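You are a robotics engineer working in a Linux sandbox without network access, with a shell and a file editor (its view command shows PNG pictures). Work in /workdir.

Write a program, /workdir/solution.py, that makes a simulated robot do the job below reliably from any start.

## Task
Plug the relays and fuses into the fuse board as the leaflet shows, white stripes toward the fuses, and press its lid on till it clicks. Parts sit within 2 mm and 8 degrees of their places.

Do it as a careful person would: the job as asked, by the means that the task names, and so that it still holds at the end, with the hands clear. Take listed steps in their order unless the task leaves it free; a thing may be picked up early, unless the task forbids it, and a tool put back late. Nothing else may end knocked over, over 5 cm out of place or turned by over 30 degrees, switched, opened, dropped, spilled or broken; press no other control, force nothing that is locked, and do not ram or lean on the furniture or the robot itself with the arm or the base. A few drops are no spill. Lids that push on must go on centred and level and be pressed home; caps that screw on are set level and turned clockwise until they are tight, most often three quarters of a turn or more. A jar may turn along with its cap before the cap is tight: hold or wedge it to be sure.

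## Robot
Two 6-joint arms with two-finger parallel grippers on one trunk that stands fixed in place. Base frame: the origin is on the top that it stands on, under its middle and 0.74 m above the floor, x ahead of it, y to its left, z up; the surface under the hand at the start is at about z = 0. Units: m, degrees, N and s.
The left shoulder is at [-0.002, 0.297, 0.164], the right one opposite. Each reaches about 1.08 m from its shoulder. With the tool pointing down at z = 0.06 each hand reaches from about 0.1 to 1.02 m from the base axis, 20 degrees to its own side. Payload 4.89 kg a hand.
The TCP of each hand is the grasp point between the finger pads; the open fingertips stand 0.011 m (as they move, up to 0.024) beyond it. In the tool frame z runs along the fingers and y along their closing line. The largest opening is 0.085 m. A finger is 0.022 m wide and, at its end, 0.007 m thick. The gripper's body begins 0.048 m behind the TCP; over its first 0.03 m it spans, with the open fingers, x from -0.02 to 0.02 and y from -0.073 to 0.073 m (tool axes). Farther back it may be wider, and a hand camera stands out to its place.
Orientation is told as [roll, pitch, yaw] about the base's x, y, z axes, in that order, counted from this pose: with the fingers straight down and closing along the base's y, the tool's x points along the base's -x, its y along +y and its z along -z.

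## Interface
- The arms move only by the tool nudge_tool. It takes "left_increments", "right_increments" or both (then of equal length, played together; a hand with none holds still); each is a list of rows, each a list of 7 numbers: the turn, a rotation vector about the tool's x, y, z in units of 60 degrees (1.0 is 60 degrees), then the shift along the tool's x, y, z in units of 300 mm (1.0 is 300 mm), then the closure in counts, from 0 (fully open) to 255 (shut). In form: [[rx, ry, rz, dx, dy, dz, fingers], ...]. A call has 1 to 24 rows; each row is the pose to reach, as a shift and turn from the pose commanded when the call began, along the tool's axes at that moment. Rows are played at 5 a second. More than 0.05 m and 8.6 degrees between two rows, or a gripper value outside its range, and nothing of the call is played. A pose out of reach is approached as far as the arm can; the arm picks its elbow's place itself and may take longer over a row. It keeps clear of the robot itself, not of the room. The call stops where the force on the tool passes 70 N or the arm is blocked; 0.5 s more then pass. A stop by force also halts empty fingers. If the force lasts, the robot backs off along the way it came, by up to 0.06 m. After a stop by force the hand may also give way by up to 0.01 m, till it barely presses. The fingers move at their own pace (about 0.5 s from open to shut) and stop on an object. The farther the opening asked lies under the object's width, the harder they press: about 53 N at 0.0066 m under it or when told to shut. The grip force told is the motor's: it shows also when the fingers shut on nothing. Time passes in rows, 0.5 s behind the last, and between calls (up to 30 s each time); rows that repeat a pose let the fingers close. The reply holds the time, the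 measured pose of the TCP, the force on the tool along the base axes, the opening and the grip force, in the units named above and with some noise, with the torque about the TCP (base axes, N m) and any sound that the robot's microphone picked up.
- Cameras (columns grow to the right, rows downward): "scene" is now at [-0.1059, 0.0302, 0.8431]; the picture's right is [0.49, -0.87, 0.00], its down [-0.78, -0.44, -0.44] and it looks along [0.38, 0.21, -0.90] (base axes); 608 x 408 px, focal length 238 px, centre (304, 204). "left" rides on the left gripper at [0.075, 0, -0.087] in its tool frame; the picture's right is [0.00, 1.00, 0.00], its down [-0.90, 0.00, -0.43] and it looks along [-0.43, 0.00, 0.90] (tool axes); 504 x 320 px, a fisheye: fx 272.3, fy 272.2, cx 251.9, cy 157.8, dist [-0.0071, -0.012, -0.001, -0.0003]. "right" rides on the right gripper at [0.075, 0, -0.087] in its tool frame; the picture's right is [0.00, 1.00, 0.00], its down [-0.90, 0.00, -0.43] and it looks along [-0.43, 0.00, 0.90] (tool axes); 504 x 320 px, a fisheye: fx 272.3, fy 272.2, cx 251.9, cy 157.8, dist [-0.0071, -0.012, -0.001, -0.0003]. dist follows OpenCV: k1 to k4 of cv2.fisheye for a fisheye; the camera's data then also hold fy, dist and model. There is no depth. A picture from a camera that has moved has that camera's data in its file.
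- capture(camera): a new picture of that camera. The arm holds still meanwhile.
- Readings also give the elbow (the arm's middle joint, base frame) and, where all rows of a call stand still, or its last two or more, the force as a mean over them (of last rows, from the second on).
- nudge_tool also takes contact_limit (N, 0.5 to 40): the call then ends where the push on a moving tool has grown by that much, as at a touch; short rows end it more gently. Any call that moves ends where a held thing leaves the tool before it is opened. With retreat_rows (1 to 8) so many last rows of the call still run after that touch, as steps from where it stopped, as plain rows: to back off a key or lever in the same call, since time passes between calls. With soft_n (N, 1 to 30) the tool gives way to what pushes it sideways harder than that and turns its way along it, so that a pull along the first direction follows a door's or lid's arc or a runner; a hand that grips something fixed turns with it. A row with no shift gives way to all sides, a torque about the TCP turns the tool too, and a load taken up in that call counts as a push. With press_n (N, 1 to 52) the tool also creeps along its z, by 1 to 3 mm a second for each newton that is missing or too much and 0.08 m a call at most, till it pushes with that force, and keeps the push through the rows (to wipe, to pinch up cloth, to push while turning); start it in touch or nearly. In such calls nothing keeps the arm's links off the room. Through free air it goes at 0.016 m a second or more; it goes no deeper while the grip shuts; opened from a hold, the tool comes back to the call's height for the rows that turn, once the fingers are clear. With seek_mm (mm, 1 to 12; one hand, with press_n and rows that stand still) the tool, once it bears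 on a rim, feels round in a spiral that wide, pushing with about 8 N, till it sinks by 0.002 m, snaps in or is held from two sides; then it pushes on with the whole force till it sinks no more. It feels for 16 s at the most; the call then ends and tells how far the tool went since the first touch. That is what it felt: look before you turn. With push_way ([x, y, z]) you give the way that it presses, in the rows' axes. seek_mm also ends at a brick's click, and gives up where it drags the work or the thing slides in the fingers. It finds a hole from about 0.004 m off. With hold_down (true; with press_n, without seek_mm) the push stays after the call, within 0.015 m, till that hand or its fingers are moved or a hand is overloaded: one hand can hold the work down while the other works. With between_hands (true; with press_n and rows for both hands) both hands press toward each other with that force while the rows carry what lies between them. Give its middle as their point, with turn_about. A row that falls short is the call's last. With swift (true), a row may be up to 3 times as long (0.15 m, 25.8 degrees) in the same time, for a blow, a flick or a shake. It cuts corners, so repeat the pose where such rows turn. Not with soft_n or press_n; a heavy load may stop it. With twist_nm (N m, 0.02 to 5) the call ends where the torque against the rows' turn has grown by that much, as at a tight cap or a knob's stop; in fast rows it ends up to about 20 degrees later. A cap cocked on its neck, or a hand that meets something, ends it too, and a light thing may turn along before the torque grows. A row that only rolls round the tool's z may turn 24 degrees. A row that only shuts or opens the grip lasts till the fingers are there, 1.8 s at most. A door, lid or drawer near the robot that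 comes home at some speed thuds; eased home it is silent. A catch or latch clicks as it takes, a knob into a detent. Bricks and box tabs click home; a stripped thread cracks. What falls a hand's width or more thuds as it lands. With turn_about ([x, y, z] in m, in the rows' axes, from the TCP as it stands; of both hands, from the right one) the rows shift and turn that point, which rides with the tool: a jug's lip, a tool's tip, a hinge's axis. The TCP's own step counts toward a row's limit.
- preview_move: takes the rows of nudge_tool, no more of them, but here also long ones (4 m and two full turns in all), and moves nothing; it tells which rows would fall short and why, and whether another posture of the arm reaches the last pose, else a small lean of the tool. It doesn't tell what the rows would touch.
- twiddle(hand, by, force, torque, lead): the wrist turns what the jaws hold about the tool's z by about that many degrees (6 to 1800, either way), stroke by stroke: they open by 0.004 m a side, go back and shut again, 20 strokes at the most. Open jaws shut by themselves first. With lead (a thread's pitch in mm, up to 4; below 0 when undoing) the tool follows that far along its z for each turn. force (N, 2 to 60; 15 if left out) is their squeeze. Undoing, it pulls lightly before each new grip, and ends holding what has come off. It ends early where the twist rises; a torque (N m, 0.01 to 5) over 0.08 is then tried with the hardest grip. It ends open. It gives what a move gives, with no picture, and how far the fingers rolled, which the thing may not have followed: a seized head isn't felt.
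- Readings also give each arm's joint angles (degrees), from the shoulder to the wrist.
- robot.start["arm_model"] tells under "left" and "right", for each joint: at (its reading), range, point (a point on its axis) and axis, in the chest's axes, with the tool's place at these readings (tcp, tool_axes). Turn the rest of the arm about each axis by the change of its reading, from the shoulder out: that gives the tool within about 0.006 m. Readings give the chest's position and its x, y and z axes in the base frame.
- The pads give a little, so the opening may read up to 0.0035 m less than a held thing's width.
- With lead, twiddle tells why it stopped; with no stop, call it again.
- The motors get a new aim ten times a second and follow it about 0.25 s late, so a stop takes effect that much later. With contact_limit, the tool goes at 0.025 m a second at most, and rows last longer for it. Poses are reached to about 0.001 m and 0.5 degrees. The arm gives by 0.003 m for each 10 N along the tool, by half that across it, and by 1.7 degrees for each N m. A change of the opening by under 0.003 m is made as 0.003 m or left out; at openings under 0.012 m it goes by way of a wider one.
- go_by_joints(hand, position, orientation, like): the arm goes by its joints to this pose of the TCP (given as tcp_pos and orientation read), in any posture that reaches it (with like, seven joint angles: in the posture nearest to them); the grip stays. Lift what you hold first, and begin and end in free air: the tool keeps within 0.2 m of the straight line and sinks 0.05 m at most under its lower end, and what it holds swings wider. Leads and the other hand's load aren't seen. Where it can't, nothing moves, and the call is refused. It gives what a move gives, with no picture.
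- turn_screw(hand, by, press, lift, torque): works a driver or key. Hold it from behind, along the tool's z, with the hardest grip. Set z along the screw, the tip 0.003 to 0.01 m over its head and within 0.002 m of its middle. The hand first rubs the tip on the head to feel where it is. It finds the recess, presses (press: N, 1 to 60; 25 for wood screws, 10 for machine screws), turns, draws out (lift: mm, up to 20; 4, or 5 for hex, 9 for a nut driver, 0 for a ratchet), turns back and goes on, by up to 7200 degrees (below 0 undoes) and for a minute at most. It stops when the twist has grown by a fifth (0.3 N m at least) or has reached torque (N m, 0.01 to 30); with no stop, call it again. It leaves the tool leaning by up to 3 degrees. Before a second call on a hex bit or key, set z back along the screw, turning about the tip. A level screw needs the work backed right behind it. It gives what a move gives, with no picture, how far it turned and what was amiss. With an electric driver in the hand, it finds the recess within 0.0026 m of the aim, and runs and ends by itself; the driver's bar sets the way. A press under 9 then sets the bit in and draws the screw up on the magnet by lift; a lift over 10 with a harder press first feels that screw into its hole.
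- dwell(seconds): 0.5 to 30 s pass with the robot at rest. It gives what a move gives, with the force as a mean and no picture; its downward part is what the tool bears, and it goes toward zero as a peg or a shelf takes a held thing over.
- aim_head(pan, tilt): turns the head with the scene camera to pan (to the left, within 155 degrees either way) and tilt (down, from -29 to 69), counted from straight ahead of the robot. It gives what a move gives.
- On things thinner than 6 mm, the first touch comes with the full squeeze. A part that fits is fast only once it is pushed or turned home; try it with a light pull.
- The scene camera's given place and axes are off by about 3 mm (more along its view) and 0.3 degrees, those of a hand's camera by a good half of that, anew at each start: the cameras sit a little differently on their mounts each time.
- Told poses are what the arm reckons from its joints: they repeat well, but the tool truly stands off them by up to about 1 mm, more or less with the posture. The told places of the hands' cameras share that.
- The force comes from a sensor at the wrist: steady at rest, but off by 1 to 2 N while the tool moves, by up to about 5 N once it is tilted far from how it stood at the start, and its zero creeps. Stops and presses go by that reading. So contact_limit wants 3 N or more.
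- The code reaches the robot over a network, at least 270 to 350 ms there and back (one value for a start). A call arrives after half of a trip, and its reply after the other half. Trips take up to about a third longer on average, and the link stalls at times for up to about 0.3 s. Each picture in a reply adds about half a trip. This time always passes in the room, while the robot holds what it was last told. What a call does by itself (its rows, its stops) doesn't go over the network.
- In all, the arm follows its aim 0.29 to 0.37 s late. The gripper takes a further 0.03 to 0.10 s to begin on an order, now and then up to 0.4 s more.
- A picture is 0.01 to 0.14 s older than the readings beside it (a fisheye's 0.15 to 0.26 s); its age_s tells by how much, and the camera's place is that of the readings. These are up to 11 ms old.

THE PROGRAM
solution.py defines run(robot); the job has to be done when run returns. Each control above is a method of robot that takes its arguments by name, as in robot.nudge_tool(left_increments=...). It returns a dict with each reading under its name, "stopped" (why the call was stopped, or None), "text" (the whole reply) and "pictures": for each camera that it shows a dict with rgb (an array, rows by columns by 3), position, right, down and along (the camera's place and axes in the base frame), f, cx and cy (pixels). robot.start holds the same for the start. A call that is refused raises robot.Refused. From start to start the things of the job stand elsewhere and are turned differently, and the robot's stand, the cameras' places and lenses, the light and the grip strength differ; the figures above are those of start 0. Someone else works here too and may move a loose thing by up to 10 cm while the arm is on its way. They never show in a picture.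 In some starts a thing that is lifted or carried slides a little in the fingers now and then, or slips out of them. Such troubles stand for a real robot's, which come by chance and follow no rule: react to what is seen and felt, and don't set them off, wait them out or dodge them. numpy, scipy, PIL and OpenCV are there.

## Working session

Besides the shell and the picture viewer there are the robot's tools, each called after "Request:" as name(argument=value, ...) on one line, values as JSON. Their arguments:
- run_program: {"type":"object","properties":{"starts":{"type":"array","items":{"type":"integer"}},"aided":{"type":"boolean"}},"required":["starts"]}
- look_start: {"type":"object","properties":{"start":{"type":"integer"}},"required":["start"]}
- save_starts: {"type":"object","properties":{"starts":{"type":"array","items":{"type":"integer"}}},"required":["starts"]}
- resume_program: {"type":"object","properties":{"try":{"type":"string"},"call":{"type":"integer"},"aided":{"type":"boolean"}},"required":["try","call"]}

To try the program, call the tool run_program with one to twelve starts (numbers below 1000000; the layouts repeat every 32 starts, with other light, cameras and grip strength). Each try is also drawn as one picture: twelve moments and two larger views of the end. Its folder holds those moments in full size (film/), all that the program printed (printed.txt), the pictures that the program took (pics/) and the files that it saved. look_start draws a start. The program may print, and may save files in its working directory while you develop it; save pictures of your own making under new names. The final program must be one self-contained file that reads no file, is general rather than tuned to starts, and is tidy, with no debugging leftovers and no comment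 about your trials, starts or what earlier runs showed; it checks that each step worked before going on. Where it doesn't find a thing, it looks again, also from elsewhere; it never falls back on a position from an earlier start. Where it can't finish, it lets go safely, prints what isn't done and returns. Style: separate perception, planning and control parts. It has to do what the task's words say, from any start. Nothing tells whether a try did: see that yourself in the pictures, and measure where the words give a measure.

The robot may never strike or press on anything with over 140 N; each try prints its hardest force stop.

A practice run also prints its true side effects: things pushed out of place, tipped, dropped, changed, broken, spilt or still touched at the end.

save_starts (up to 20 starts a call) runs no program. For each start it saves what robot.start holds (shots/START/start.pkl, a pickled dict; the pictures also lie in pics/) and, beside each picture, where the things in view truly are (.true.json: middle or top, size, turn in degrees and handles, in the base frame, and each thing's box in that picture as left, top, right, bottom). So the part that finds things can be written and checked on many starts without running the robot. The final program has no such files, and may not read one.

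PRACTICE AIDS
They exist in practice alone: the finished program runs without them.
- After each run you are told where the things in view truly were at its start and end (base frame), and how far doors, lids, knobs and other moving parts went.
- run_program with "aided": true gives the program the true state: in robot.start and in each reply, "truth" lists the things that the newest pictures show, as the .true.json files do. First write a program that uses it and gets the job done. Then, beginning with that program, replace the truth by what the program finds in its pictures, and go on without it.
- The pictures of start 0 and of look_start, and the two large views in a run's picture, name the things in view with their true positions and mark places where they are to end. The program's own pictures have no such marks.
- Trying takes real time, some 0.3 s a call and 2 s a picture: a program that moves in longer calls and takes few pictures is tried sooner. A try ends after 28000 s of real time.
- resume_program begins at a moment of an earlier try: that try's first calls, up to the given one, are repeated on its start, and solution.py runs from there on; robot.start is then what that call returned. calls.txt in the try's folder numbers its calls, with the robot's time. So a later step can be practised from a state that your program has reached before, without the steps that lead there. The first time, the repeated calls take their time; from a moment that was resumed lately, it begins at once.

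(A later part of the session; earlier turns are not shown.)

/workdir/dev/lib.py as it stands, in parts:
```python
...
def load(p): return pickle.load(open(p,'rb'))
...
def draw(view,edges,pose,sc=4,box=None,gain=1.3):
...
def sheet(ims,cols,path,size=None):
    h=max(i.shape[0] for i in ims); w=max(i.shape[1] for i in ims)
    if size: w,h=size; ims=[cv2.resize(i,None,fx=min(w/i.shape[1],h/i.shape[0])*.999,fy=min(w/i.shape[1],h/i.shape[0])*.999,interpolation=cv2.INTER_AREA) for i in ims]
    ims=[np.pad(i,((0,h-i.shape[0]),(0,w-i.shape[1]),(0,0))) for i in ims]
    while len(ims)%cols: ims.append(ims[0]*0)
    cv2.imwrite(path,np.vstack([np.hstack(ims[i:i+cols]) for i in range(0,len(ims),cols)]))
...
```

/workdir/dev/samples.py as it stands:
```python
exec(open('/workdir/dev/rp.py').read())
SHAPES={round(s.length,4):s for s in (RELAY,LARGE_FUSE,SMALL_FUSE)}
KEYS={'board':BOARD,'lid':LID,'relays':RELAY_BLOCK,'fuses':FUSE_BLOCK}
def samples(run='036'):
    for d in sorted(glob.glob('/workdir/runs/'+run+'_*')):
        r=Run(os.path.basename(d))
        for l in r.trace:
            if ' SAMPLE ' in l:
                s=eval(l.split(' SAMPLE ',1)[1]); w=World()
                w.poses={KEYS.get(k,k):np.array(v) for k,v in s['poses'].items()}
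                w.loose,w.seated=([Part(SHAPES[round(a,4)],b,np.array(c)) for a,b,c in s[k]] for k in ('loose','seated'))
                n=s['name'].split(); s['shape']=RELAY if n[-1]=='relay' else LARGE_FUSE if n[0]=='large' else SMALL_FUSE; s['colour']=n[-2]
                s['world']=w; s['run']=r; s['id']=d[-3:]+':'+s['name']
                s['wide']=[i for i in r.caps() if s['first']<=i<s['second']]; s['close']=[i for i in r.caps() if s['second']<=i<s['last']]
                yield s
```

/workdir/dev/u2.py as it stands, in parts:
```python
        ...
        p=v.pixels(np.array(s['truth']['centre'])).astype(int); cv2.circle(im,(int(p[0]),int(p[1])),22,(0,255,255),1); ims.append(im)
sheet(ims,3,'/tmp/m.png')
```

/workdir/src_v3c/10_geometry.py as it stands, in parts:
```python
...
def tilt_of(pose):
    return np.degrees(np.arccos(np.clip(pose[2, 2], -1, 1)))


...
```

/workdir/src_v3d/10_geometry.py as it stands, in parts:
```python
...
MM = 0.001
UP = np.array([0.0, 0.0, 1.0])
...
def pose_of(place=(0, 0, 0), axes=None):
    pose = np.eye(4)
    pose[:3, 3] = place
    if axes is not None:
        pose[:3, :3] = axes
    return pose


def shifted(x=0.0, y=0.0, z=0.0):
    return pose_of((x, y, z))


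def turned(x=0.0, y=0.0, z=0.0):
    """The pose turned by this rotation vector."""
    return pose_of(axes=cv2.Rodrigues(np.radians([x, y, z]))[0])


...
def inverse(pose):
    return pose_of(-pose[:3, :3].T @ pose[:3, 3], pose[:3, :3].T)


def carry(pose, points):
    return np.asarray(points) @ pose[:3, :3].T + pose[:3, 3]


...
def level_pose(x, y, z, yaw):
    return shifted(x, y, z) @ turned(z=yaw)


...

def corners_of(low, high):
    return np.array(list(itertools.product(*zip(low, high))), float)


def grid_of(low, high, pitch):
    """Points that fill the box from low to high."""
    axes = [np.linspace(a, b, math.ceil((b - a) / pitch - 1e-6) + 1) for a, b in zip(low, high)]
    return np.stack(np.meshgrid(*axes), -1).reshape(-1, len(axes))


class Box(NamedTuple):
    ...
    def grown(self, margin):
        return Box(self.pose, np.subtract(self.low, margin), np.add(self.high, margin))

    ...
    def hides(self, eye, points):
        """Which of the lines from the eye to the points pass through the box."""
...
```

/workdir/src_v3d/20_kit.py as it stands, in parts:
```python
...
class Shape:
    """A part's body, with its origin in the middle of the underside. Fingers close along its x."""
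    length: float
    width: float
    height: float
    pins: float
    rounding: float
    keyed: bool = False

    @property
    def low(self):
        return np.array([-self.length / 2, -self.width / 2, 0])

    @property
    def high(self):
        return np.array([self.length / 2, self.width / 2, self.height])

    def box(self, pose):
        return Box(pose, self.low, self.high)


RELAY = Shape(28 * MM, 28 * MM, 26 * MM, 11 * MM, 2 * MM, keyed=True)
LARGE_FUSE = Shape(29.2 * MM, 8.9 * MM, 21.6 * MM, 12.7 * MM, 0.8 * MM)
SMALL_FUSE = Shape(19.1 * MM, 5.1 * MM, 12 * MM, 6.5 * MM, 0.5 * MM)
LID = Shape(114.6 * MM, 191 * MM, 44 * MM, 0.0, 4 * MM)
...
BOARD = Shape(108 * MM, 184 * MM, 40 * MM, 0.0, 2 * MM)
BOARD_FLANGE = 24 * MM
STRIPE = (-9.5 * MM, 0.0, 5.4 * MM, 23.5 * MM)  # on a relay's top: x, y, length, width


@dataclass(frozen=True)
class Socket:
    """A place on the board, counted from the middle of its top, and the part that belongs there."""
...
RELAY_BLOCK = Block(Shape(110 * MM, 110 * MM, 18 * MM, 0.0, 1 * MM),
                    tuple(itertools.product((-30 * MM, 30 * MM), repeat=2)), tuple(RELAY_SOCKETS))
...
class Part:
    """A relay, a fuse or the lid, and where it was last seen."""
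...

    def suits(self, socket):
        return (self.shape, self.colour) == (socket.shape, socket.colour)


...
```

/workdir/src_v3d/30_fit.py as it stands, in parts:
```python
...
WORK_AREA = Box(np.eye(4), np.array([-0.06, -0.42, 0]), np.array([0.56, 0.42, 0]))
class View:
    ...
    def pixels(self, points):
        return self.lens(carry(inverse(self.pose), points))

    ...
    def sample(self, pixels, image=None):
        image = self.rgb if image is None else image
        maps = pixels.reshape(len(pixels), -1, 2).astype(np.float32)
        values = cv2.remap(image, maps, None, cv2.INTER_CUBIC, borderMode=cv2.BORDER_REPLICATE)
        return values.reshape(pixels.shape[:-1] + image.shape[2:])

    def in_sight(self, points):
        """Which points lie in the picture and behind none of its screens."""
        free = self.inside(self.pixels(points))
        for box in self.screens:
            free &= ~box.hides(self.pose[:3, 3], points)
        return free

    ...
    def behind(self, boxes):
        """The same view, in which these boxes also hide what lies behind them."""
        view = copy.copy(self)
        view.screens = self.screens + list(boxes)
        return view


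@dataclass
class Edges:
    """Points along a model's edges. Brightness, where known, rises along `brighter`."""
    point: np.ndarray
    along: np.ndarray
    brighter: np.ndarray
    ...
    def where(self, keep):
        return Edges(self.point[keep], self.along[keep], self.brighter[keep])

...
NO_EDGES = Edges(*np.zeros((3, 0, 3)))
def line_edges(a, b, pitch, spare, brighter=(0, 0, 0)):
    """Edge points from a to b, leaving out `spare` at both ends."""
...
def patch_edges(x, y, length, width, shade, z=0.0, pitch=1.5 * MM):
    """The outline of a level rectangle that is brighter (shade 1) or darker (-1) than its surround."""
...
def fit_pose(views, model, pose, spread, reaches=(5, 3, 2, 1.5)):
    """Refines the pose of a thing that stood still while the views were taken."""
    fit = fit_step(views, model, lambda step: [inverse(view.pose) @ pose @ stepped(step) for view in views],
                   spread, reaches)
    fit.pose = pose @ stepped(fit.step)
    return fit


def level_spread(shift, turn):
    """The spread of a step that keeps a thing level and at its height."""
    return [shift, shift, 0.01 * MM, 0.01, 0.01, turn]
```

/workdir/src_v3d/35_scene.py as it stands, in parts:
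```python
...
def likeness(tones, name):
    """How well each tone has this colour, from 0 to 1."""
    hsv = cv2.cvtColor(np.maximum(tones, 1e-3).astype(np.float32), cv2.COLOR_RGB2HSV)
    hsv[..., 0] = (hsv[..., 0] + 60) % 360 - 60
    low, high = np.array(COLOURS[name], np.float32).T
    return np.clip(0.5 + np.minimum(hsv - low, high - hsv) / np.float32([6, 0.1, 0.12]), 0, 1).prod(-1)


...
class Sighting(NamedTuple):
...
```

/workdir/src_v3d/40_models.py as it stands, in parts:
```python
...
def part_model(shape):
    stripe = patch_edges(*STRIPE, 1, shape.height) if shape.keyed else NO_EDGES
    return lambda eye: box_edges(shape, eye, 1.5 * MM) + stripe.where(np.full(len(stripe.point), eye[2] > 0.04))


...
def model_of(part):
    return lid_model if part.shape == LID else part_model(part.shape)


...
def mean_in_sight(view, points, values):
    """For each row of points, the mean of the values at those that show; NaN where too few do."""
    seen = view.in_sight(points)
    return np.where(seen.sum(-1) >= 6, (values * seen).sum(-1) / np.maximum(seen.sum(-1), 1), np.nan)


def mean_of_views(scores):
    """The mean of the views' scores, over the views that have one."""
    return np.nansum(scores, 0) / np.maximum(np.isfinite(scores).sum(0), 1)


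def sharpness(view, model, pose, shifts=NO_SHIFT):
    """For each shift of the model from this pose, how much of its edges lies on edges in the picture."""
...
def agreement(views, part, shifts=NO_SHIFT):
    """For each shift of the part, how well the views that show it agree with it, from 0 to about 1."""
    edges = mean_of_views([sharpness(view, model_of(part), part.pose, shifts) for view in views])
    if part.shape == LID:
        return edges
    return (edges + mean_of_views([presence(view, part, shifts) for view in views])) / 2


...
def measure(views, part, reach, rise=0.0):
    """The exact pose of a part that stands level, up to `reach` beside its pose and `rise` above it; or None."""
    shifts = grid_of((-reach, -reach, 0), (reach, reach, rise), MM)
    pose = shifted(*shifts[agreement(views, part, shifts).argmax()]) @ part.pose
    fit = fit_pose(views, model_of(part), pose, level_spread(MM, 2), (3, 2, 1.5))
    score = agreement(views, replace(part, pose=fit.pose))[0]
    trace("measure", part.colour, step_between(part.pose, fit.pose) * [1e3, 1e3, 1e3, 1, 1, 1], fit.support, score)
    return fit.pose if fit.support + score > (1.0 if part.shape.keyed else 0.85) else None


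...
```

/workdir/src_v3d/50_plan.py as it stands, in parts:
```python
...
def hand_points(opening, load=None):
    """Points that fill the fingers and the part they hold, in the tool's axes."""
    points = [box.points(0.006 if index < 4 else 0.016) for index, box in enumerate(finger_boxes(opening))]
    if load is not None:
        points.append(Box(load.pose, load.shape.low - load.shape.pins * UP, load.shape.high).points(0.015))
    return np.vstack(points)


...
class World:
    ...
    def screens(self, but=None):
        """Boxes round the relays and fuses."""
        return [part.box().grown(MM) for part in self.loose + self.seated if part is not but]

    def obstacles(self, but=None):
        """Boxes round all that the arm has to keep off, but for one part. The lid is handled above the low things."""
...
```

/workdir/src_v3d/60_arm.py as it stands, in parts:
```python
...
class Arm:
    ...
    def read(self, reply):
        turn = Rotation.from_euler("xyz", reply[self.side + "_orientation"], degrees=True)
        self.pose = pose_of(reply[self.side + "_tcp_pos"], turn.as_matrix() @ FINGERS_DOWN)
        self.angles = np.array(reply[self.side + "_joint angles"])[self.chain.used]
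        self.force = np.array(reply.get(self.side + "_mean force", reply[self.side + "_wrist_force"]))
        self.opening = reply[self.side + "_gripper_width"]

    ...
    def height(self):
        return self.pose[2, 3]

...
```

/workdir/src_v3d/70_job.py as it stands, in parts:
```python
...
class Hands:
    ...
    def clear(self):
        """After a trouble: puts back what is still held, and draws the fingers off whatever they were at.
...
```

```bash
cd /workdir && python - <<'E'
import re
p='src/20_kit.py'; s=open(p).read()
s=s.replace('''STRIPE = (-9.5 * MM, 0.0, 5.4 * MM, 23.5 * MM)  # on a relay's top: x, y, length, width
''','''STRIPE = (-9.5 * MM, 0.0, 5.4 * MM, 23.5 * MM)  # on a relay's top: x, y, length, width
BLADES = {RELAY: np.array([(8, 0, 0, 6.3), (0, 8.4, 6.3, 0), (0, -8.4, 6.3, 0), (-8.3, 0, 6.3, 0)]) * MM,
          LARGE_FUSE: np.array([(8.25, 0, 8, 0), (-8.25, 0, 8, 0)]) * MM,
          SMALL_FUSE: np.array([(4.6, 0, 5.2, 0), (-4.6, 0, 5.2, 0)]) * MM}
''')
s=s.replace('''    def box(self, pose):
        return Box(pose, self.low, self.high)
''','''    @property
    def middle(self):
        return self.height / 2 * UP

    def box(self, pose):
        return Box(pose, self.low, self.high)
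''')
s=s.replace('''    def suits(self, socket):''','''    def bounds(self):
        """A box round the body and the pins."""
        return Box(self.pose, self.shape.low - self.shape.pins * UP, self.shape.high)

    @property
    def middle(self):
        return carry(self.pose, self.shape.middle)

    @property
    def foot(self):
        """The height of its lowest point."""
        return carry(self.pose, corners_of(*self.bounds()[1:]))[:, 2].min()

    def suits(self, socket):''')
open(p,'w').write(s)

p='src/30_fit.py'; s=open(p).read()
s=s.replace('''def level_spread(shift, turn):
    """The spread of a step that keeps a thing level and at its height."""
    return [shift, shift, 0.01 * MM, 0.01, 0.01, turn]''','''def level_spread(shift, turn, up=UP):
    """The spread of a step that keeps a thing level and at its height. `up` is given in the thing's axes."""
    upward = nearest_axis(up) != 0
    return np.r_[np.where(upward, 0.01 * MM, shift), np.where(upward, turn, 0.01)]''')
s=s.replace('''        view.screens = self.screens + list(boxes)
        return view
''','''        view.screens = self.screens + list(boxes)
        return view

    def narrowed(self, box):
        """The same view, with only those screens that hide something in this box."""
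        view, points = copy.copy(self), box.points(0.006)
        view.screens = [screen for screen in self.screens if screen.hides(self.pose[:3, 3], points).any()]
        return view
''')
open(p,'w').write(s)

p='src/10_geometry.py'; s=open(p).read()
s=s.replace('''def corners_of(low, high):''','''def nearest_axis(way):
    """The axis, forward or backward, that is nearest to this direction."""
    return np.sign(way) * (np.arange(3) == np.abs(way).argmax())


def corners_of(low, high):''')
open(p,'w').write(s)

p='src/40_models.py'; s=open(p).read()
s=s.replace("fit = fit_pose(views, model_of(part), pose, level_spread(MM, 2), (3, 2, 1.5))","fit = fit_pose(views, model_of(part), pose, level_spread(MM, 2, pose[2, :3]), (3, 2, 1.5))")
open(p,'w').write(s)
p='src/50_plan.py'; s=open(p).read()
s=s.replace("points.append(Box(load.pose, load.shape.low - load.shape.pins * UP, load.shape.high).points(0.015))","points.append(load.bounds().points(0.015))")
open(p,'w').write(s)
E
cat > src/45_strays.py <<'E'

# ----------------------------------------------------------------------------
# Perception: a relay or fuse that has fallen
# ----------------------------------------------------------------------------

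LEVELS = np.array([0.0, RELAY_BLOCK.shape.height, BOARD.height, LID.height])


def spot_patches(views, shape, colour, count):
    """Points at which the views agree on a patch of this colour that is as large as a part; the likeliest first."""
    rows = np.array([WORK_AREA.points(0.005) + z * MM * UP for z in (4, 14, 23, 32, 44, 56)])
    total, shown = np.zeros((2, *rows.shape[:2]))
    for view in views:
        size, like = shape.height * view.focal[0] / view.pose[2, 3], likeness(view.tones, colour)
        patch = cv2.GaussianBlur(like, (0, 0), size / 4) - cv2.GaussianBlur(like, (0, 0), size)
        seen = view.in_sight(rows)
        total += seen * view.sample(view.pixels(rows), patch)
        shown += seen
    points, scores = rows.reshape(-1, 3), (total / (shown + 1.5)).ravel()
    for _ in range(count):
        point = points[scores.argmax()]
        if scores.max() > 0.06:
            yield point
        scores[np.linalg.norm(points[:, :2] - point[:2], axis=1) < 0.025] = 0


def views_onto(views, shape, colour, middle):
    """The views in which this colour shows at this point."""
    near = Box(shifted(*middle), *np.outer((-1, 1), np.full(3, shape.length)))
    return [view.narrowed(near) for view in views if view.in_sight(middle[None])[0]]


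def fit_body(views, shape, colour, middle):
    """Sights a part's bare body that lies somehow around this point."""
    body, shifts = replace(shape, keyed=False), grid_of([-4 * MM] * 3, [4 * MM] * 3, 4 * MM)
    guesses = [Part(body, colour, level_pose(*middle, yaw) @ rest @ shifted(*-shape.middle))
               for rest in (turned(), turned(x=90), turned(y=90)) for yaw in range(0, 180, 15)]
    scores = np.array([agreement(views, guess, shifts) for guess in guesses])
    starts = [shifted(*shifts[scores[index].argmax()]) @ guesses[index].pose for index in scores.max(1).argsort()[-5:]]
    fits = [fit_pose(views, part_model(body), pose, [3 * MM] * 3 + [10] * 3, (6, 4, 3, 2, 1.5)) for pose in starts]
    return max((Sighting(fit.pose, fit.support + agreement(views, Part(body, colour, fit.pose))[0]) for fit in fits),
               key=lambda sighting: sighting.score)


def mark_edges(shape):
    """The outlines of a part's blades and of its stripe."""
    edges = patch_edges(*STRIPE, 1, shape.height) if shape.keyed else NO_EDGES
    for x, y, length, width in BLADES[shape]:
        rim = corners_of((-1, -1), (1, 0))[[1, 0, 2, 3]] @ [[length / 2, width / 2, 0], [0, 0, shape.pins]] + [x, y, 0]
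        edges = sum((line_edges(a, b, MM, 0.7 * MM) for a, b in zip(rim, rim[1:])), edges)
    return edges


def facing_by_marks(views, shape, pose):
    """Of the poses in which a part's body looks as in this one, that in which its blades and stripe show."""
    marks, body = mark_edges(shape), shape.box(pose).grown(-1.2 * MM)
    poses = [pose @ pose_of(shape.middle - axes @ shape.middle, axes)
             for axes in Rotation.create_group("O" if shape.keyed else "D2").as_matrix()]
    scores = [mean_of_views([sharpness(view.behind([body]), lambda eye: marks, pose) for view in views])[0]
              for pose in poses]
    trace("facing", np.sort(scores)[::-1][:8])
    return poses[np.argmax(scores)]


def laid_level(part):
    """The part as it would lie on a level top, if it nearly does; else as it is."""
    up = part.pose[2, :3]
    turn = np.degrees(np.cross(nearest_axis(up), up))
    if np.linalg.norm(turn) > 7:
        return part
    part = replace(part, pose=part.pose @ shifted(*part.shape.middle) @ turned(*turn) @ shifted(*-part.shape.middle))
    drop = min(part.foot - LEVELS, key=abs)
    return replace(part, pose=shifted(z=-drop) @ part.pose) if abs(drop) < 2.5 * MM else part


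def fit_stray(views, shape, colour, middle):
    """The part that lies somehow around this point, or None."""
    views = views_onto(views, shape, colour, middle)
    pose, score = fit_body(views, shape, colour, middle) if len(views) > 1 else Sighting()
    trace("stray", len(views), score)
    if score < 1.15:
        return None
    fit = fit_pose(views, part_model(shape), facing_by_marks(views, shape, pose), [MM] * 3 + [3] * 3, (3, 2, 1.5))
    part = Part(shape, colour, fit.pose)
    trace("raw", part.foot * 1e3, part.pose[2, :3])
    return laid_level(part)
E
cat > dev/u5.py <<'E'
exec(open('/workdir/dev/samples.py').read())
import time
S=[(n,s) for n,s in enumerate(samples()) if s['truth'] and s['truth']['centre'][2]>0]
S=S[int(sys.argv[1])::2]; T=[]; res={}
def trace(*w): T.append(' '.join('%.2f'%x if isinstance(x,float) else str(np.round(x,2)) if isinstance(x,np.ndarray) else str(x) for x in w))
for n,s in S:
    t0=time.time(); w=s['world']; t=s['truth']; c=np.array(t['centre']); T.clear()
    vs=[s['run'].view(i).behind(w.screens()) for i in s['close']]
    p=fit_stray(vs,s['shape'],s['colour'],c+[.002,-.002,.003]); res[n]=None if p is None else p.pose
    e='' if p is None else 'err %s tilt %.0f/%d'%(((carry(p.pose,(0,0,(p.shape.height-p.shape.pins)/2))-c)*1e3).round(1),tilt_of(p.pose),t['tilt'])
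    print(n,s['id'],e,'|',' '.join(T),'| %.0f s'%(time.time()-t0),flush=True)
pickle.dump(res,open('/tmp/fits%s.pkl'%sys.argv[1],'wb'))
E
cat > dev/two.sh <<'E'
#!/bin/sh
cd /workdir; (OMP_NUM_THREADS=1 timeout 570 python $1 0 $2 > /tmp/a.txt 2>&1 &  OMP_NUM_THREADS=1 timeout 570 python $1 1 $2 > /tmp/b.txt 2>&1; wait); sort -n /tmp/a.txt /tmp/b.txt
E
chmod +x dev/two.sh; dev/two.sh dev/u5.py
```

```text
0 113:black relay err [ 0.8 -0.2  0. ] tilt 90/90 | stray 4 1.43 facing [0.66 0.45 0.45 0.43 0.22 0.19 0.18 0.18] raw -1.47 [ 0.01 -1.    0.01] | 5 s
1 113:green relay err [ 1.  -0.5  0. ] tilt 90/90 | stray 4 1.65 facing [0.48 0.44 0.41 0.36 0.19 0.19 0.18 0.18] raw -1.11 [ 1.    0.01 -0.02] | 5 s
2 113:black relay err [ 0.8 -0.4 -0.6] tilt 0/0 | stray 4 1.36 facing [0.84 0.54 0.51 0.5  0.49 0.34 0.26 0.23] raw 6.79 [ 0.   -0.01  1.  ] | 5 s
3 113:large orange fuse err [ 0.  -0.4 -0.4] tilt 90/90 | stray 4 1.41 facing [0.52 0.52 0.18 0.18] raw 17.37 [-1.    0.03  0.01] | 5 s
4 113:large green fuse err [ 0.5  0.5 13.2] tilt 180/0 | stray 4 1.28 facing [0.42 0.42 0.42 0.42] raw 17.79 [-0.01 -0.03 -1.  ] | 5 s
5 113:large red fuse  | stray 4 1.07 | 4 s
6 113:large yellow fuse err [ 0.2  0.1 13.2] tilt 180/0 | stray 4 1.45 facing [0.4  0.4  0.39 0.39] raw 17.82 [-0.02  0.02 -1.  ] | 6 s
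7 113:large blue fuse err [0.7 0.3 0.5] tilt 90/90 | stray 4 1.47 facing [0.53 0.53 0.2  0.2 ] raw -1.16 [ 0.   -1.    0.03] | 4 s
8 113:small red fuse err [-0.2 -0.1  6.3] tilt 180/0 | stray 4 1.53 facing [0.42 0.42 0.4  0.4 ] raw 17.32 [ 0.02 -0.05 -1.  ] | 4 s
9 114:grey relay err [0.9 0.6 0. ] tilt 90/90 | stray 4 1.24 facing [0.55 0.44 0.41 0.36 0.27 0.27 0.26 0.25] raw -0.59 [-0.02  1.    0.01] | 5 s
10 114:green relay err [1.  0.6 0. ] tilt 90/90 | stray 4 1.47 facing [0.49 0.44 0.41 0.37 0.21 0.21 0.2  0.19] raw -0.46 [ 1.    0.   -0.03] | 5 s
11 114:black relay err [1.3 0.4 0. ] tilt 90/90 | stray 4 1.20 facing [0.43 0.41 0.38 0.35 0.21 0.19 0.18 0.18] raw -0.33 [-1.    0.01  0.02] | 5 s
12 114:large orange fuse err [0.1 0.2 0.5] tilt 90/90 | stray 4 1.54 facing [0.73 0.73 0.14 0.14] raw 16.99 [-0.02 -1.   -0.  ] | 7 s
19 115:black relay  | stray 4 0.97 | 5 s
20 115:grey relay err [-0.5  0.3 -0.7] tilt 0/0 | stray 4 1.28 facing [0.48 0.4  0.4  0.39 0.39 0.29 0.27 0.26] raw 6.56 [-0.    0.02  1.  ] | 7 s
21 115:green relay err [-0.1 -0.6 -0.3] tilt 0/0 | stray 4 1.49 facing [0.81 0.44 0.43 0.42 0.41 0.34 0.25 0.22] raw 7.04 [-0.01  0.    1.  ] | 5 s
22 115:black relay err [-0.7 -0.5  0. ] tilt 90/90 | stray 4 1.50 facing [0.56 0.46 0.44 0.41 0.27 0.25 0.24 0.23] raw -0.87 [ 1.   -0.03 -0.01] | 5 s
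23 115:large green fuse err [-0.1  0.1  0.5] tilt 90/90 | stray 4 1.60 facing [0.67 0.67 0.14 0.14] raw -1.16 [-0.03  1.   -0.01] | 4 s
24 115:large red fuse err [ 0.2 -0.2 -0.4] tilt 90/90 | stray 4 1.38 facing [0.51 0.51 0.37 0.37] raw 17.47 [1.   0.04 0.02] | 6 s
25 115:small red fuse err [ 0.1 -0.  -0.6] tilt 97/90 | stray 4 1.58 facing [0.6  0.6  0.19 0.19] raw -1.86 [-0.07 -0.99 -0.11] | 5 s
26 115:small yellow fuse err [ 1.   0.7 -0.4] tilt 90/90 | stray 4 1.60 facing [0.56 0.56 0.21 0.21] raw -1.03 [ 0.01 -1.    0.07] | 5 s
27 116:black relay err [-0.4 -0.   0. ] tilt 90/90 | stray 4 1.54 facing [0.47 0.41 0.41 0.39 0.26 0.21 0.21 0.21] raw -0.18 [-1.   -0.01 -0.02] | 6 s
28 116:grey relay  | stray 4 0.87 | 5 s
29 116:green relay err [ 0.6 -0.2  0. ] tilt 90/90 | stray 4 1.30 facing [0.43 0.4  0.39 0.38 0.3  0.3  0.3  0.28] raw 0.29 [ 1.   -0.    0.01] | 5 s
31 116:large red fuse  | stray 4 0.94 | 5 s
32 116:large yellow fuse err [  0.1   0.4 -13.5] tilt 0/180 | stray 4 1.33 facing [0.48 0.48 0.47 0.47] raw -14.17 [-0.03 -0.01  1.  ] | 5 s
33 116:large blue fuse err [-0.6 -0.2  0.5] tilt 90/90 | stray 4 1.77 facing [0.81 0.81 0.21 0.21] raw -1.42 [-0.01  1.    0.05] | 5 s
34 116:small blue fuse err [-0.5 -0.6 -6.8] tilt 0/180 | stray 4 1.54 facing [0.58 0.58 0.46 0.46] raw -7.45 [-0.04 -0.01  1.  ] | 5 s
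35 116:small red fuse err [-1.3  0.  -0.9] tilt 72/90 | stray 4 1.28 facing [0.57 0.57 0.21 0.21] raw 14.53 [-0.02  0.95  0.31] | 4 s
36 117:grey relay  | stray 4 0.85 | 5 s
37 117:green relay err [ 0.5 -0.6 -0.5] tilt 0/0 | stray 4 1.47 facing [0.51 0.48 0.45 0.45 0.41 0.31 0.29 0.27] raw 40.16 [ 0.   -0.01  1.  ] | 5 s
38 117:black relay  | stray 4 0.77 | 5 s
39 118:black relay  | stray 4 0.72 | 6 s
40 118:black relay err [ 0.1  0.6 -0.5] tilt 180/180 | stray 4 1.56 facing [0.58 0.44 0.44 0.42 0.23 0.21 0.21 0.21] raw -1.08 [ 0.    0.02 -1.  ] | 5 s
41 118:large green fuse err [-0.5  0.1  0.2] tilt 0/0 | stray 4 1.30 facing [0.44 0.44 0.42 0.42] raw 4.76 [-0.01 -0.03  1.  ] | 5 s
42 118:large red fuse err [ 0.2 -0.5  0.5] tilt 90/90 | stray 4 1.65 facing [0.74 0.74 0.16 0.16] raw -1.41 [-0.02  1.   -0.03] | 5 s
43 118:large blue fuse err [-0.2 -0.3  0.5] tilt 90/90 | stray 4 1.61 facing [0.79 0.79 0.32 0.32] raw 38.27 [-0.06  1.   -0.02] | 5 s
44 118:small blue fuse err [-0.  -0.1  0.3] tilt 0/0 | stray 4 1.48 facing [0.53 0.53 0.49 0.49] raw 11.60 [-0.03 -0.07  1.  ] | 4 s
45 118:small red fuse err [0.6 0.  0.3] tilt 0/0 | stray 4 1.47 facing [0.41 0.41 0.39 0.39] raw 11.89 [0.   0.05 1.  ] | 4 s
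46 118:small yellow fuse err [ 0.2  0.  -0.4] tilt 90/90 | stray 4 1.64 facing [0.53 0.53 0.19 0.19] raw -0.58 [ 0.02 -1.    0.  ] | 4 s
```

```bash
cd /workdir && cat > src/45_strays.py <<'E'

# ----------------------------------------------------------------------------
# Perception: a relay or fuse that has fallen
# ----------------------------------------------------------------------------

LEVELS = np.array([0.0, RELAY_BLOCK.shape.height, BOARD.height, LID.height])
RESTS = [turned(x=x) for x in (0, 25, 65, 90, 115, 155)] + [turned(y=y) for y in (25, 90, 155)]


def spot_patches(views, shape, colour, count):
    """Points at which the views agree on a patch of this colour that is as large as a part; the likeliest first."""
    rows = np.array([WORK_AREA.points(0.005) + z * MM * UP for z in (4, 14, 23, 32, 44, 56)])
    total, shown = np.zeros((2, *rows.shape[:2]))
    for view in views:
        size, like = shape.height * view.focal[0] / view.pose[2, 3], likeness(view.tones, colour)
        patch = cv2.GaussianBlur(like, (0, 0), size / 4) - cv2.GaussianBlur(like, (0, 0), size)
        seen = view.in_sight(rows)
        total += seen * view.sample(view.pixels(rows), patch)
        shown += seen
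    points, scores = rows.reshape(-1, 3), (total / (shown + 1.5)).ravel()
    for _ in range(count):
        point = points[scores.argmax()]
        if scores.max() > 0.06:
            yield point
        scores[np.linalg.norm(points[:, :2] - point[:2], axis=1) < 0.025] = 0


def views_onto(views, colour, point):
    """The views in which this colour shows at this point."""
    near = Box(shifted(*point), np.zeros(3), np.zeros(3))
    probe = near.grown(4 * MM).points(4 * MM)[None]
    return [view.narrowed(near.grown(0.03)) for view in views
            if mean_in_sight(view, probe, likeness(view.sample(view.pixels(probe), view.tones), colour))[0] > 0.15]


def refit(views, part, spread, reaches=(3, 2, 1.5)):
    """Sights a part near its pose."""
    fit = fit_pose(views, part_model(part.shape), part.pose, spread, reaches)
    return Sighting(fit.pose, fit.support + agreement(views, replace(part, pose=fit.pose))[0])


def fit_body(views, shape, colour, point):
    """Sights a part's bare body that lies somehow around this point."""
    guesses = [Part(replace(shape, keyed=False), colour, level_pose(*point, yaw) @ rest @ shifted(*-shape.middle))
               for rest in RESTS for yaw in range(0, 180, 15)]
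    shifts = grid_of([-4 * MM] * 3, [4 * MM] * 3, 4 * MM)
    scores = np.array([agreement(views, guess, shifts) for guess in guesses])
    starts = [replace(guesses[index], pose=shifted(*shifts[scores[index].argmax()]) @ guesses[index].pose)
              for index in scores.max(1).argsort()[-8:]]
    return max((refit(views, start, [3 * MM] * 3 + [10] * 3, (6, 4, 3, 2, 1.5)) for start in starts),
               key=lambda sighting: sighting.score)


def mark_edges(shape):
    """The outlines of a part's blades and of its stripe."""
    edges = patch_edges(*STRIPE, 1, shape.height) if shape.keyed else NO_EDGES
    for x, y, length, width in BLADES[shape]:
        rim = [(x + side * length / 2, y + side * width / 2, -down * shape.pins)
               for side, down in ((-1, 0), (-1, 1), (1, 1), (1, 0))]
        edges = sum((line_edges(a, b, MM, 0.7 * MM) for a, b in zip(rim, rim[1:])), edges)
    return edges


def facing_by_marks(views, shape, pose):
    """Of the poses in which a part's body looks as in this one, that in which its blades and stripe show.

    A fuse can't stand on its blades.
    """
    marks, views = mark_edges(shape), [view.behind([shape.box(pose).grown(-1.2 * MM)]) for view in views]
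    poses = [pose @ pose_of(shape.middle - axes @ shape.middle, axes)
             for axes in Rotation.create_group("O" if shape.keyed else "D2").as_matrix()]
    return max((pose for pose in poses if shape.keyed or pose[2, 2] < 0.97),
               key=lambda pose: mean_of_views([sharpness(view, lambda eye: marks, pose) for view in views])[0])


def laid_level(part):
    """The part turned onto its lowest face, and set on the top of the bench or a thing if that is near."""
    up, middle = part.pose[2, :3], shifted(*part.shape.middle)
    turn = Rotation.align_vectors(up, nearest_axis(up))[0]
    part = replace(part, pose=part.pose @ middle @ pose_of(axes=turn.as_matrix()) @ inverse(middle))
    drop = min(part.foot - LEVELS, key=abs)
    return replace(part, pose=shifted(z=-drop) @ part.pose) if abs(drop) < 2.5 * MM else part


def fit_stray(views, shape, colour, point):
    """The part that lies somehow around this point, or None. It lies level unless the views speak against that."""
    views = views_onto(views, colour, point)
    pose, score = fit_body(views, shape, colour, point) if len(views) > 1 else Sighting()
    trace("stray", len(views), score)
    if score < 1.15:
        return None
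    part = Part(shape, colour, facing_by_marks(views, shape, pose))
    free = refit(views, part, [MM] * 3 + [3] * 3)
    part = laid_level(replace(part, pose=free.pose))
    level = refit(views, part, level_spread(MM, 2, part.pose[2, :3]))
    trace("free, level", free.score, level.score)
    return Part(shape, colour, level.pose if level.score > free.score - 0.2 else free.pose)
E
sed -i 's/view(i).behind(w.screens())/view(i).behind([b.grown(-MM) for b in w.obstacles()])/' dev/u5.py dev/u3.py; dev/two.sh dev/u5.py
```

```text
0 113:black relay err [ 0.8 -0.5 -0. ] tilt 90/90 | stray 2 1.55 free, level 1.49 1.49 | 7 s
1 113:green relay err [ 1.  -0.4 -0. ] tilt 90/90 | stray 4 1.65 free, level 1.66 1.58 | 14 s
2 113:black relay err [ 0.8 -0.3 -0.6] tilt 0/0 | stray 4 1.16 free, level 1.36 1.36 | 14 s
3 113:large orange fuse err [-0.2 -0.3 -0.4] tilt 90/90 | stray 4 1.41 free, level 1.41 1.41 | 15 s
4 113:large green fuse err [ 0.2  0.6 13.2] tilt 180/0 | stray 4 1.28 free, level 1.29 1.26 | 13 s
5 113:large red fuse  | stray 4 1.07 | 12 s
6 113:large yellow fuse err [ 0.3  0.2 13.2] tilt 180/0 | stray 4 1.49 free, level 1.45 1.45 | 18 s
7 113:large blue fuse err [0.7 0.5 0.4] tilt 90/90 | stray 4 1.50 free, level 1.51 1.45 | 13 s
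8 113:small red fuse err [-0.2  0.2  6.2] tilt 180/0 | stray 4 1.52 free, level 1.52 1.51 | 9 s
9 114:grey relay err [0.8 0.7 0. ] tilt 90/90 | stray 4 1.39 free, level 1.36 1.32 | 13 s
10 114:green relay err [ 1.   0.5 -0. ] tilt 90/90 | stray 4 1.47 free, level 1.39 1.38 | 13 s
11 114:black relay err [ 1.3  0.3 -0. ] tilt 90/90 | stray 4 1.56 free, level 1.64 1.50 | 13 s
12 114:large orange fuse err [0.3 0.3 0.4] tilt 90/90 | stray 4 1.48 free, level 1.47 1.51 | 13 s
19 115:black relay err [-0.4  0.  -0.5] tilt 27/27 | stray 4 1.29 free, level 1.41 0.91 | 13 s
20 115:grey relay err [-0.4  0.3 -0.7] tilt 0/0 | stray 4 1.28 free, level 1.36 1.36 | 13 s
21 115:green relay err [-0.  -0.6 -0.3] tilt 0/0 | stray 4 1.48 free, level 1.54 1.56 | 12 s
22 115:black relay err [-0.7 -0.5 -0. ] tilt 90/90 | stray 4 1.50 free, level 1.44 1.41 | 15 s
23 115:large green fuse err [0.  0.  0.4] tilt 90/90 | stray 4 1.60 free, level 1.59 1.56 | 10 s
24 115:large red fuse err [ 0.2 -0.8 -0.4] tilt 90/90 | stray 4 1.39 free, level 1.39 1.39 | 13 s
25 115:small red fuse err [ 0.   0.1 -0.5] tilt 90/90 | stray 4 1.59 free, level 1.61 1.61 | 9 s
26 115:small yellow fuse err [ 0.9  0.8 -0.5] tilt 90/90 | stray 4 1.59 free, level 1.58 1.54 | 11 s
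27 116:black relay err [-0.5  0.1  0. ] tilt 90/90 | stray 4 1.54 free, level 1.56 1.50 | 11 s
28 116:grey relay  | stray 4 1.10 | 13 s
29 116:green relay err [ 0.6 -0.2  0. ] tilt 90/90 | stray 3 1.48 free, level 1.36 1.32 | 10 s
31 116:large red fuse err [ 0.4  0.1 -2.2] tilt 90/90 | stray 3 1.41 free, level 1.37 1.29 | 9 s
32 116:large yellow fuse err [0.3 0.2 0.1] tilt 180/180 | stray 4 1.31 free, level 1.30 1.29 | 12 s
33 116:large blue fuse err [-0.6 -0.1  0.5] tilt 90/90 | stray 4 1.77 free, level 1.77 1.73 | 10 s
34 116:small blue fuse err [-0.4 -0.7 -6.7] tilt 0/180 | stray 4 1.53 free, level 1.60 1.52 | 9 s
35 116:small red fuse err [-1.   0.  -0.4] tilt 90/90 | stray 4 1.33 free, level 1.36 1.23 | 10 s
36 117:grey relay err [0.5 0.5 0.5] tilt 25/25 | stray 4 1.49 free, level 1.51 0.54 | 12 s
37 117:green relay err [ 0.5 -0.5 -0.5] tilt 0/0 | stray 4 1.47 free, level 1.59 1.59 | 13 s
38 117:black relay err [ 0.5 -0.3  0. ] tilt 90/90 | stray 2 1.56 free, level 1.57 1.51 | 7 s
39 118:black relay err [ 0.4  0.5 -0. ] tilt 90/90 | stray 2 1.39 free, level 1.41 1.41 | 7 s
40 118:black relay err [ 0.1  0.5 -0.5] tilt 180/180 | stray 4 1.56 free, level 1.59 1.53 | 14 s
41 118:large green fuse err [-0.5  0.3 13.1] tilt 180/0 | stray 4 1.30 free, level 1.31 1.26 | 12 s
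42 118:large red fuse err [ 0.2 -0.3  0.4] tilt 90/90 | stray 4 1.65 free, level 1.65 1.59 | 11 s
43 118:large blue fuse err [-0.7  7.9 -8.1] tilt 33/90 | stray 4 1.20 free, level 1.20 0.66 | 13 s
44 118:small blue fuse err [-0.1  0.2 -0. ] tilt 90/0 | stray 4 1.49 free, level 1.46 1.36 | 10 s
45 118:small red fuse err [0.2 0.1 6.3] tilt 180/0 | stray 4 1.51 free, level 1.51 1.40 | 9 s
46 118:small yellow fuse err [ 0.1  0.  -0.5] tilt 90/90 | stray 4 1.63 free, level 1.61 1.61 | 9 s
```

```bash
cd /workdir && cat > dev/u6.py <<'E'
exec(open('/workdir/dev/samples.py').read())
S=list(samples()); ims=[]
for n in map(int,sys.argv[1:]):
    s=S[n]; w=s['world']; c=np.array(s['truth']['centre'])
    vs=[s['run'].view(i).behind([b.grown(-MM) for b in w.obstacles()]) for i in s['close']]
    vo=views_onto(vs,s['colour'],c+[.002,-.002,.003]); pose,sc=fit_body(vo,s['shape'],s['colour'],c+[.002,-.002,.003])
    print(n,sc,pose[2,:3],agreement(vo,Part(replace(s['shape'],keyed=False),s['colour'],pose)))
    for v in vs:
        p=np.clip(v.pixels(c).astype(int),45,[459,275])
        ims.append(draw(v,part_model(replace(s['shape'],keyed=False))(carry(inverse(pose),v.pose[:3,3])),pose,3,(p[0]-45,p[1]-45,p[0]+45,p[1]+45)))
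sheet(ims,4,'/tmp/m.png')
E
python dev/u6.py 5 43 44 28 34
```

```text
5 1.073726694251543 [ 0.021  0.385 -0.923] [0.605]
43 1.1960518685324093 [-0.032  0.533  0.846] [0.708]
44 1.4885504594487577 [-0.992 -0.038 -0.119] [0.742]
28 1.0995449304261644 [0.176 0.867 0.466] [0.554]
34 1.5252744858871465 [-0.245 -0.015 -0.97 ] [0.809]
```

View /tmp/m.png

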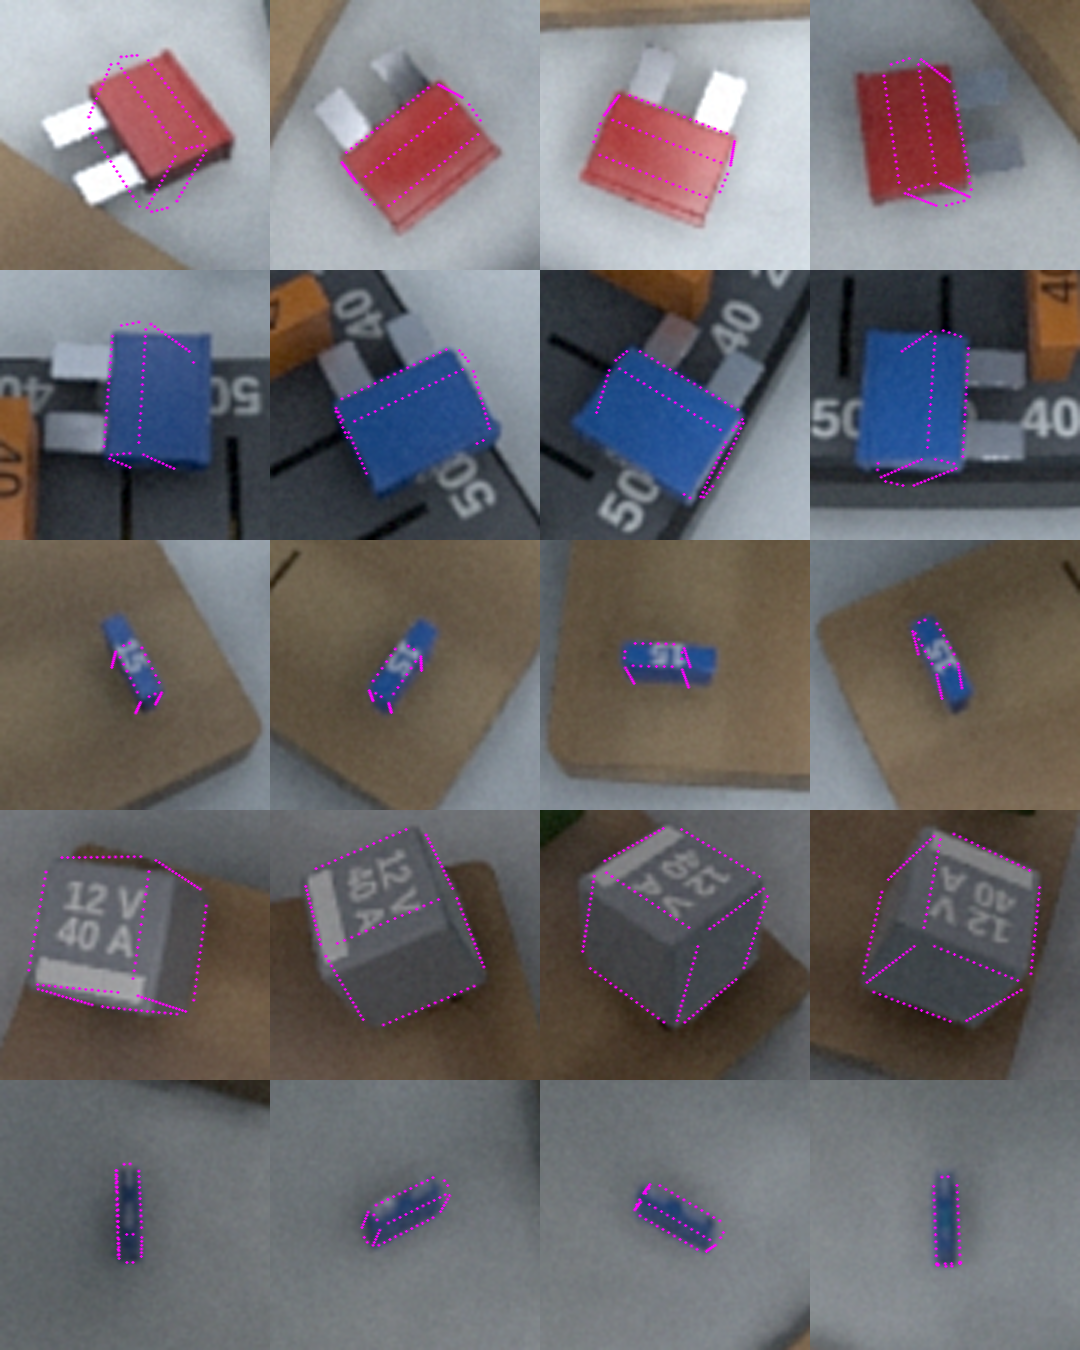

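```bash
cd /workdir && python - <<'E'
p='src/45_strays.py'; s=open(p).read()
a=s.index('def fit_body'); b=s.index('def mark_edges')
s=s[:a]+'''def fit_body(views, shape, colour, point):
    """Sights a part's bare body that lies somehow around this point."""
    views, shifts = views_onto(views, colour, point), grid_of([-3 * MM] * 3, [3 * MM] * 3, 3 * MM)

    def sighting_from(rest):
        guesses = [Part(replace(shape, keyed=False), colour, level_pose(*point, yaw) @ rest @ shifted(*-shape.middle))
                   for yaw in range(0, 180, 15)]
        scores = np.array([agreement(views, guess, shifts) for guess in guesses])
        guess, shift = guesses[scores.max(1).argmax()], shifts[scores.max(0).argmax()]
        return refit(views, replace(guess, pose=shifted(*shift) @ guess.pose), [3 * MM] * 3 + [10] * 3, (8, 5, 3, 2, 1.5))

    return max(map(sighting_from, RESTS), key=lambda sighting: sighting.score) if len(views) > 1 else Sighting()


'''+s[b:]
s=s.replace('''    views = views_onto(views, colour, point)
    pose, score = fit_body(views, shape, colour, point) if len(views) > 1 else Sighting()
    trace("stray", len(views), score)
    if score < 1.15:
        return None
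''','''    pose, score = fit_body(views, shape, colour, point)
    trace("stray", score)
    if score < 1.1:
        return None
    views = views_onto(views, colour, carry(pose, shape.middle))
''').replace('pose[2, 2] < 0.97','pose[2, 2] < 0.9')
open(p,'w').write(s)
E
cat > dev/u7.py <<'E'
exec(open('/workdir/dev/samples.py').read())
import time
S=[(n,s) for n,s in enumerate(samples()) if s['truth'] and s['truth']['centre'][2]>0 and n not in (2,4,6,8,20,21,41,44,45)]
S=S[int(sys.argv[1])::2]; T=[]; res={}
def trace(*w): T.append(' '.join('%.2f'%x if isinstance(x,float) else str(np.round(x,2)) if isinstance(x,np.ndarray) else str(x) for x in w))
for n,s in S:
    t0=time.time(); w=s['world']; t=s['truth']; c=np.array(t['centre']); T.clear()
    scr=[b.grown(-MM) for b in w.obstacles()]
    wide=[s['run'].view(i).behind(scr) for i in s['wide']]; vs=[s['run'].view(i).behind(scr) for i in s['close']]
    out=[]; p=None
    for q in spot_patches(wide,s['shape'],s['colour'],8):
        f=fit_body(wide,s['shape'],s['colour'],q); near=np.linalg.norm(q-c)<0.022
        out.append('%s%.2f'%('*'*int(near),f.score))
        if near and f.pose is not None:
            p=fit_stray(vs,s['shape'],s['colour'],carry(f.pose,s['shape'].middle)); break
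    res[n]=None if p is None else p.pose
    e='' if p is None else 'err %s tilt %.0f/%d'%(((carry(p.pose,(0,0,(p.shape.height-p.shape.pins)/2))-c)*1e3).round(1),tilt_of(p.pose),t['tilt'])
    print(n,s['id'],' '.join(out),e,'|',' '.join(T),'| %.0f s'%(time.time()-t0),flush=True)
    pickle.dump(res,open('/tmp/fits%s.pkl'%sys.argv[1],'wb'))
E
sed -i 's/timeout 570/timeout 1500/g' dev/two.sh; dev/two.sh dev/u7.py
```

```text
Still running in the background as job /tmp/bash_jobs.1000/146aeb9fc5be (pid 9282).
```

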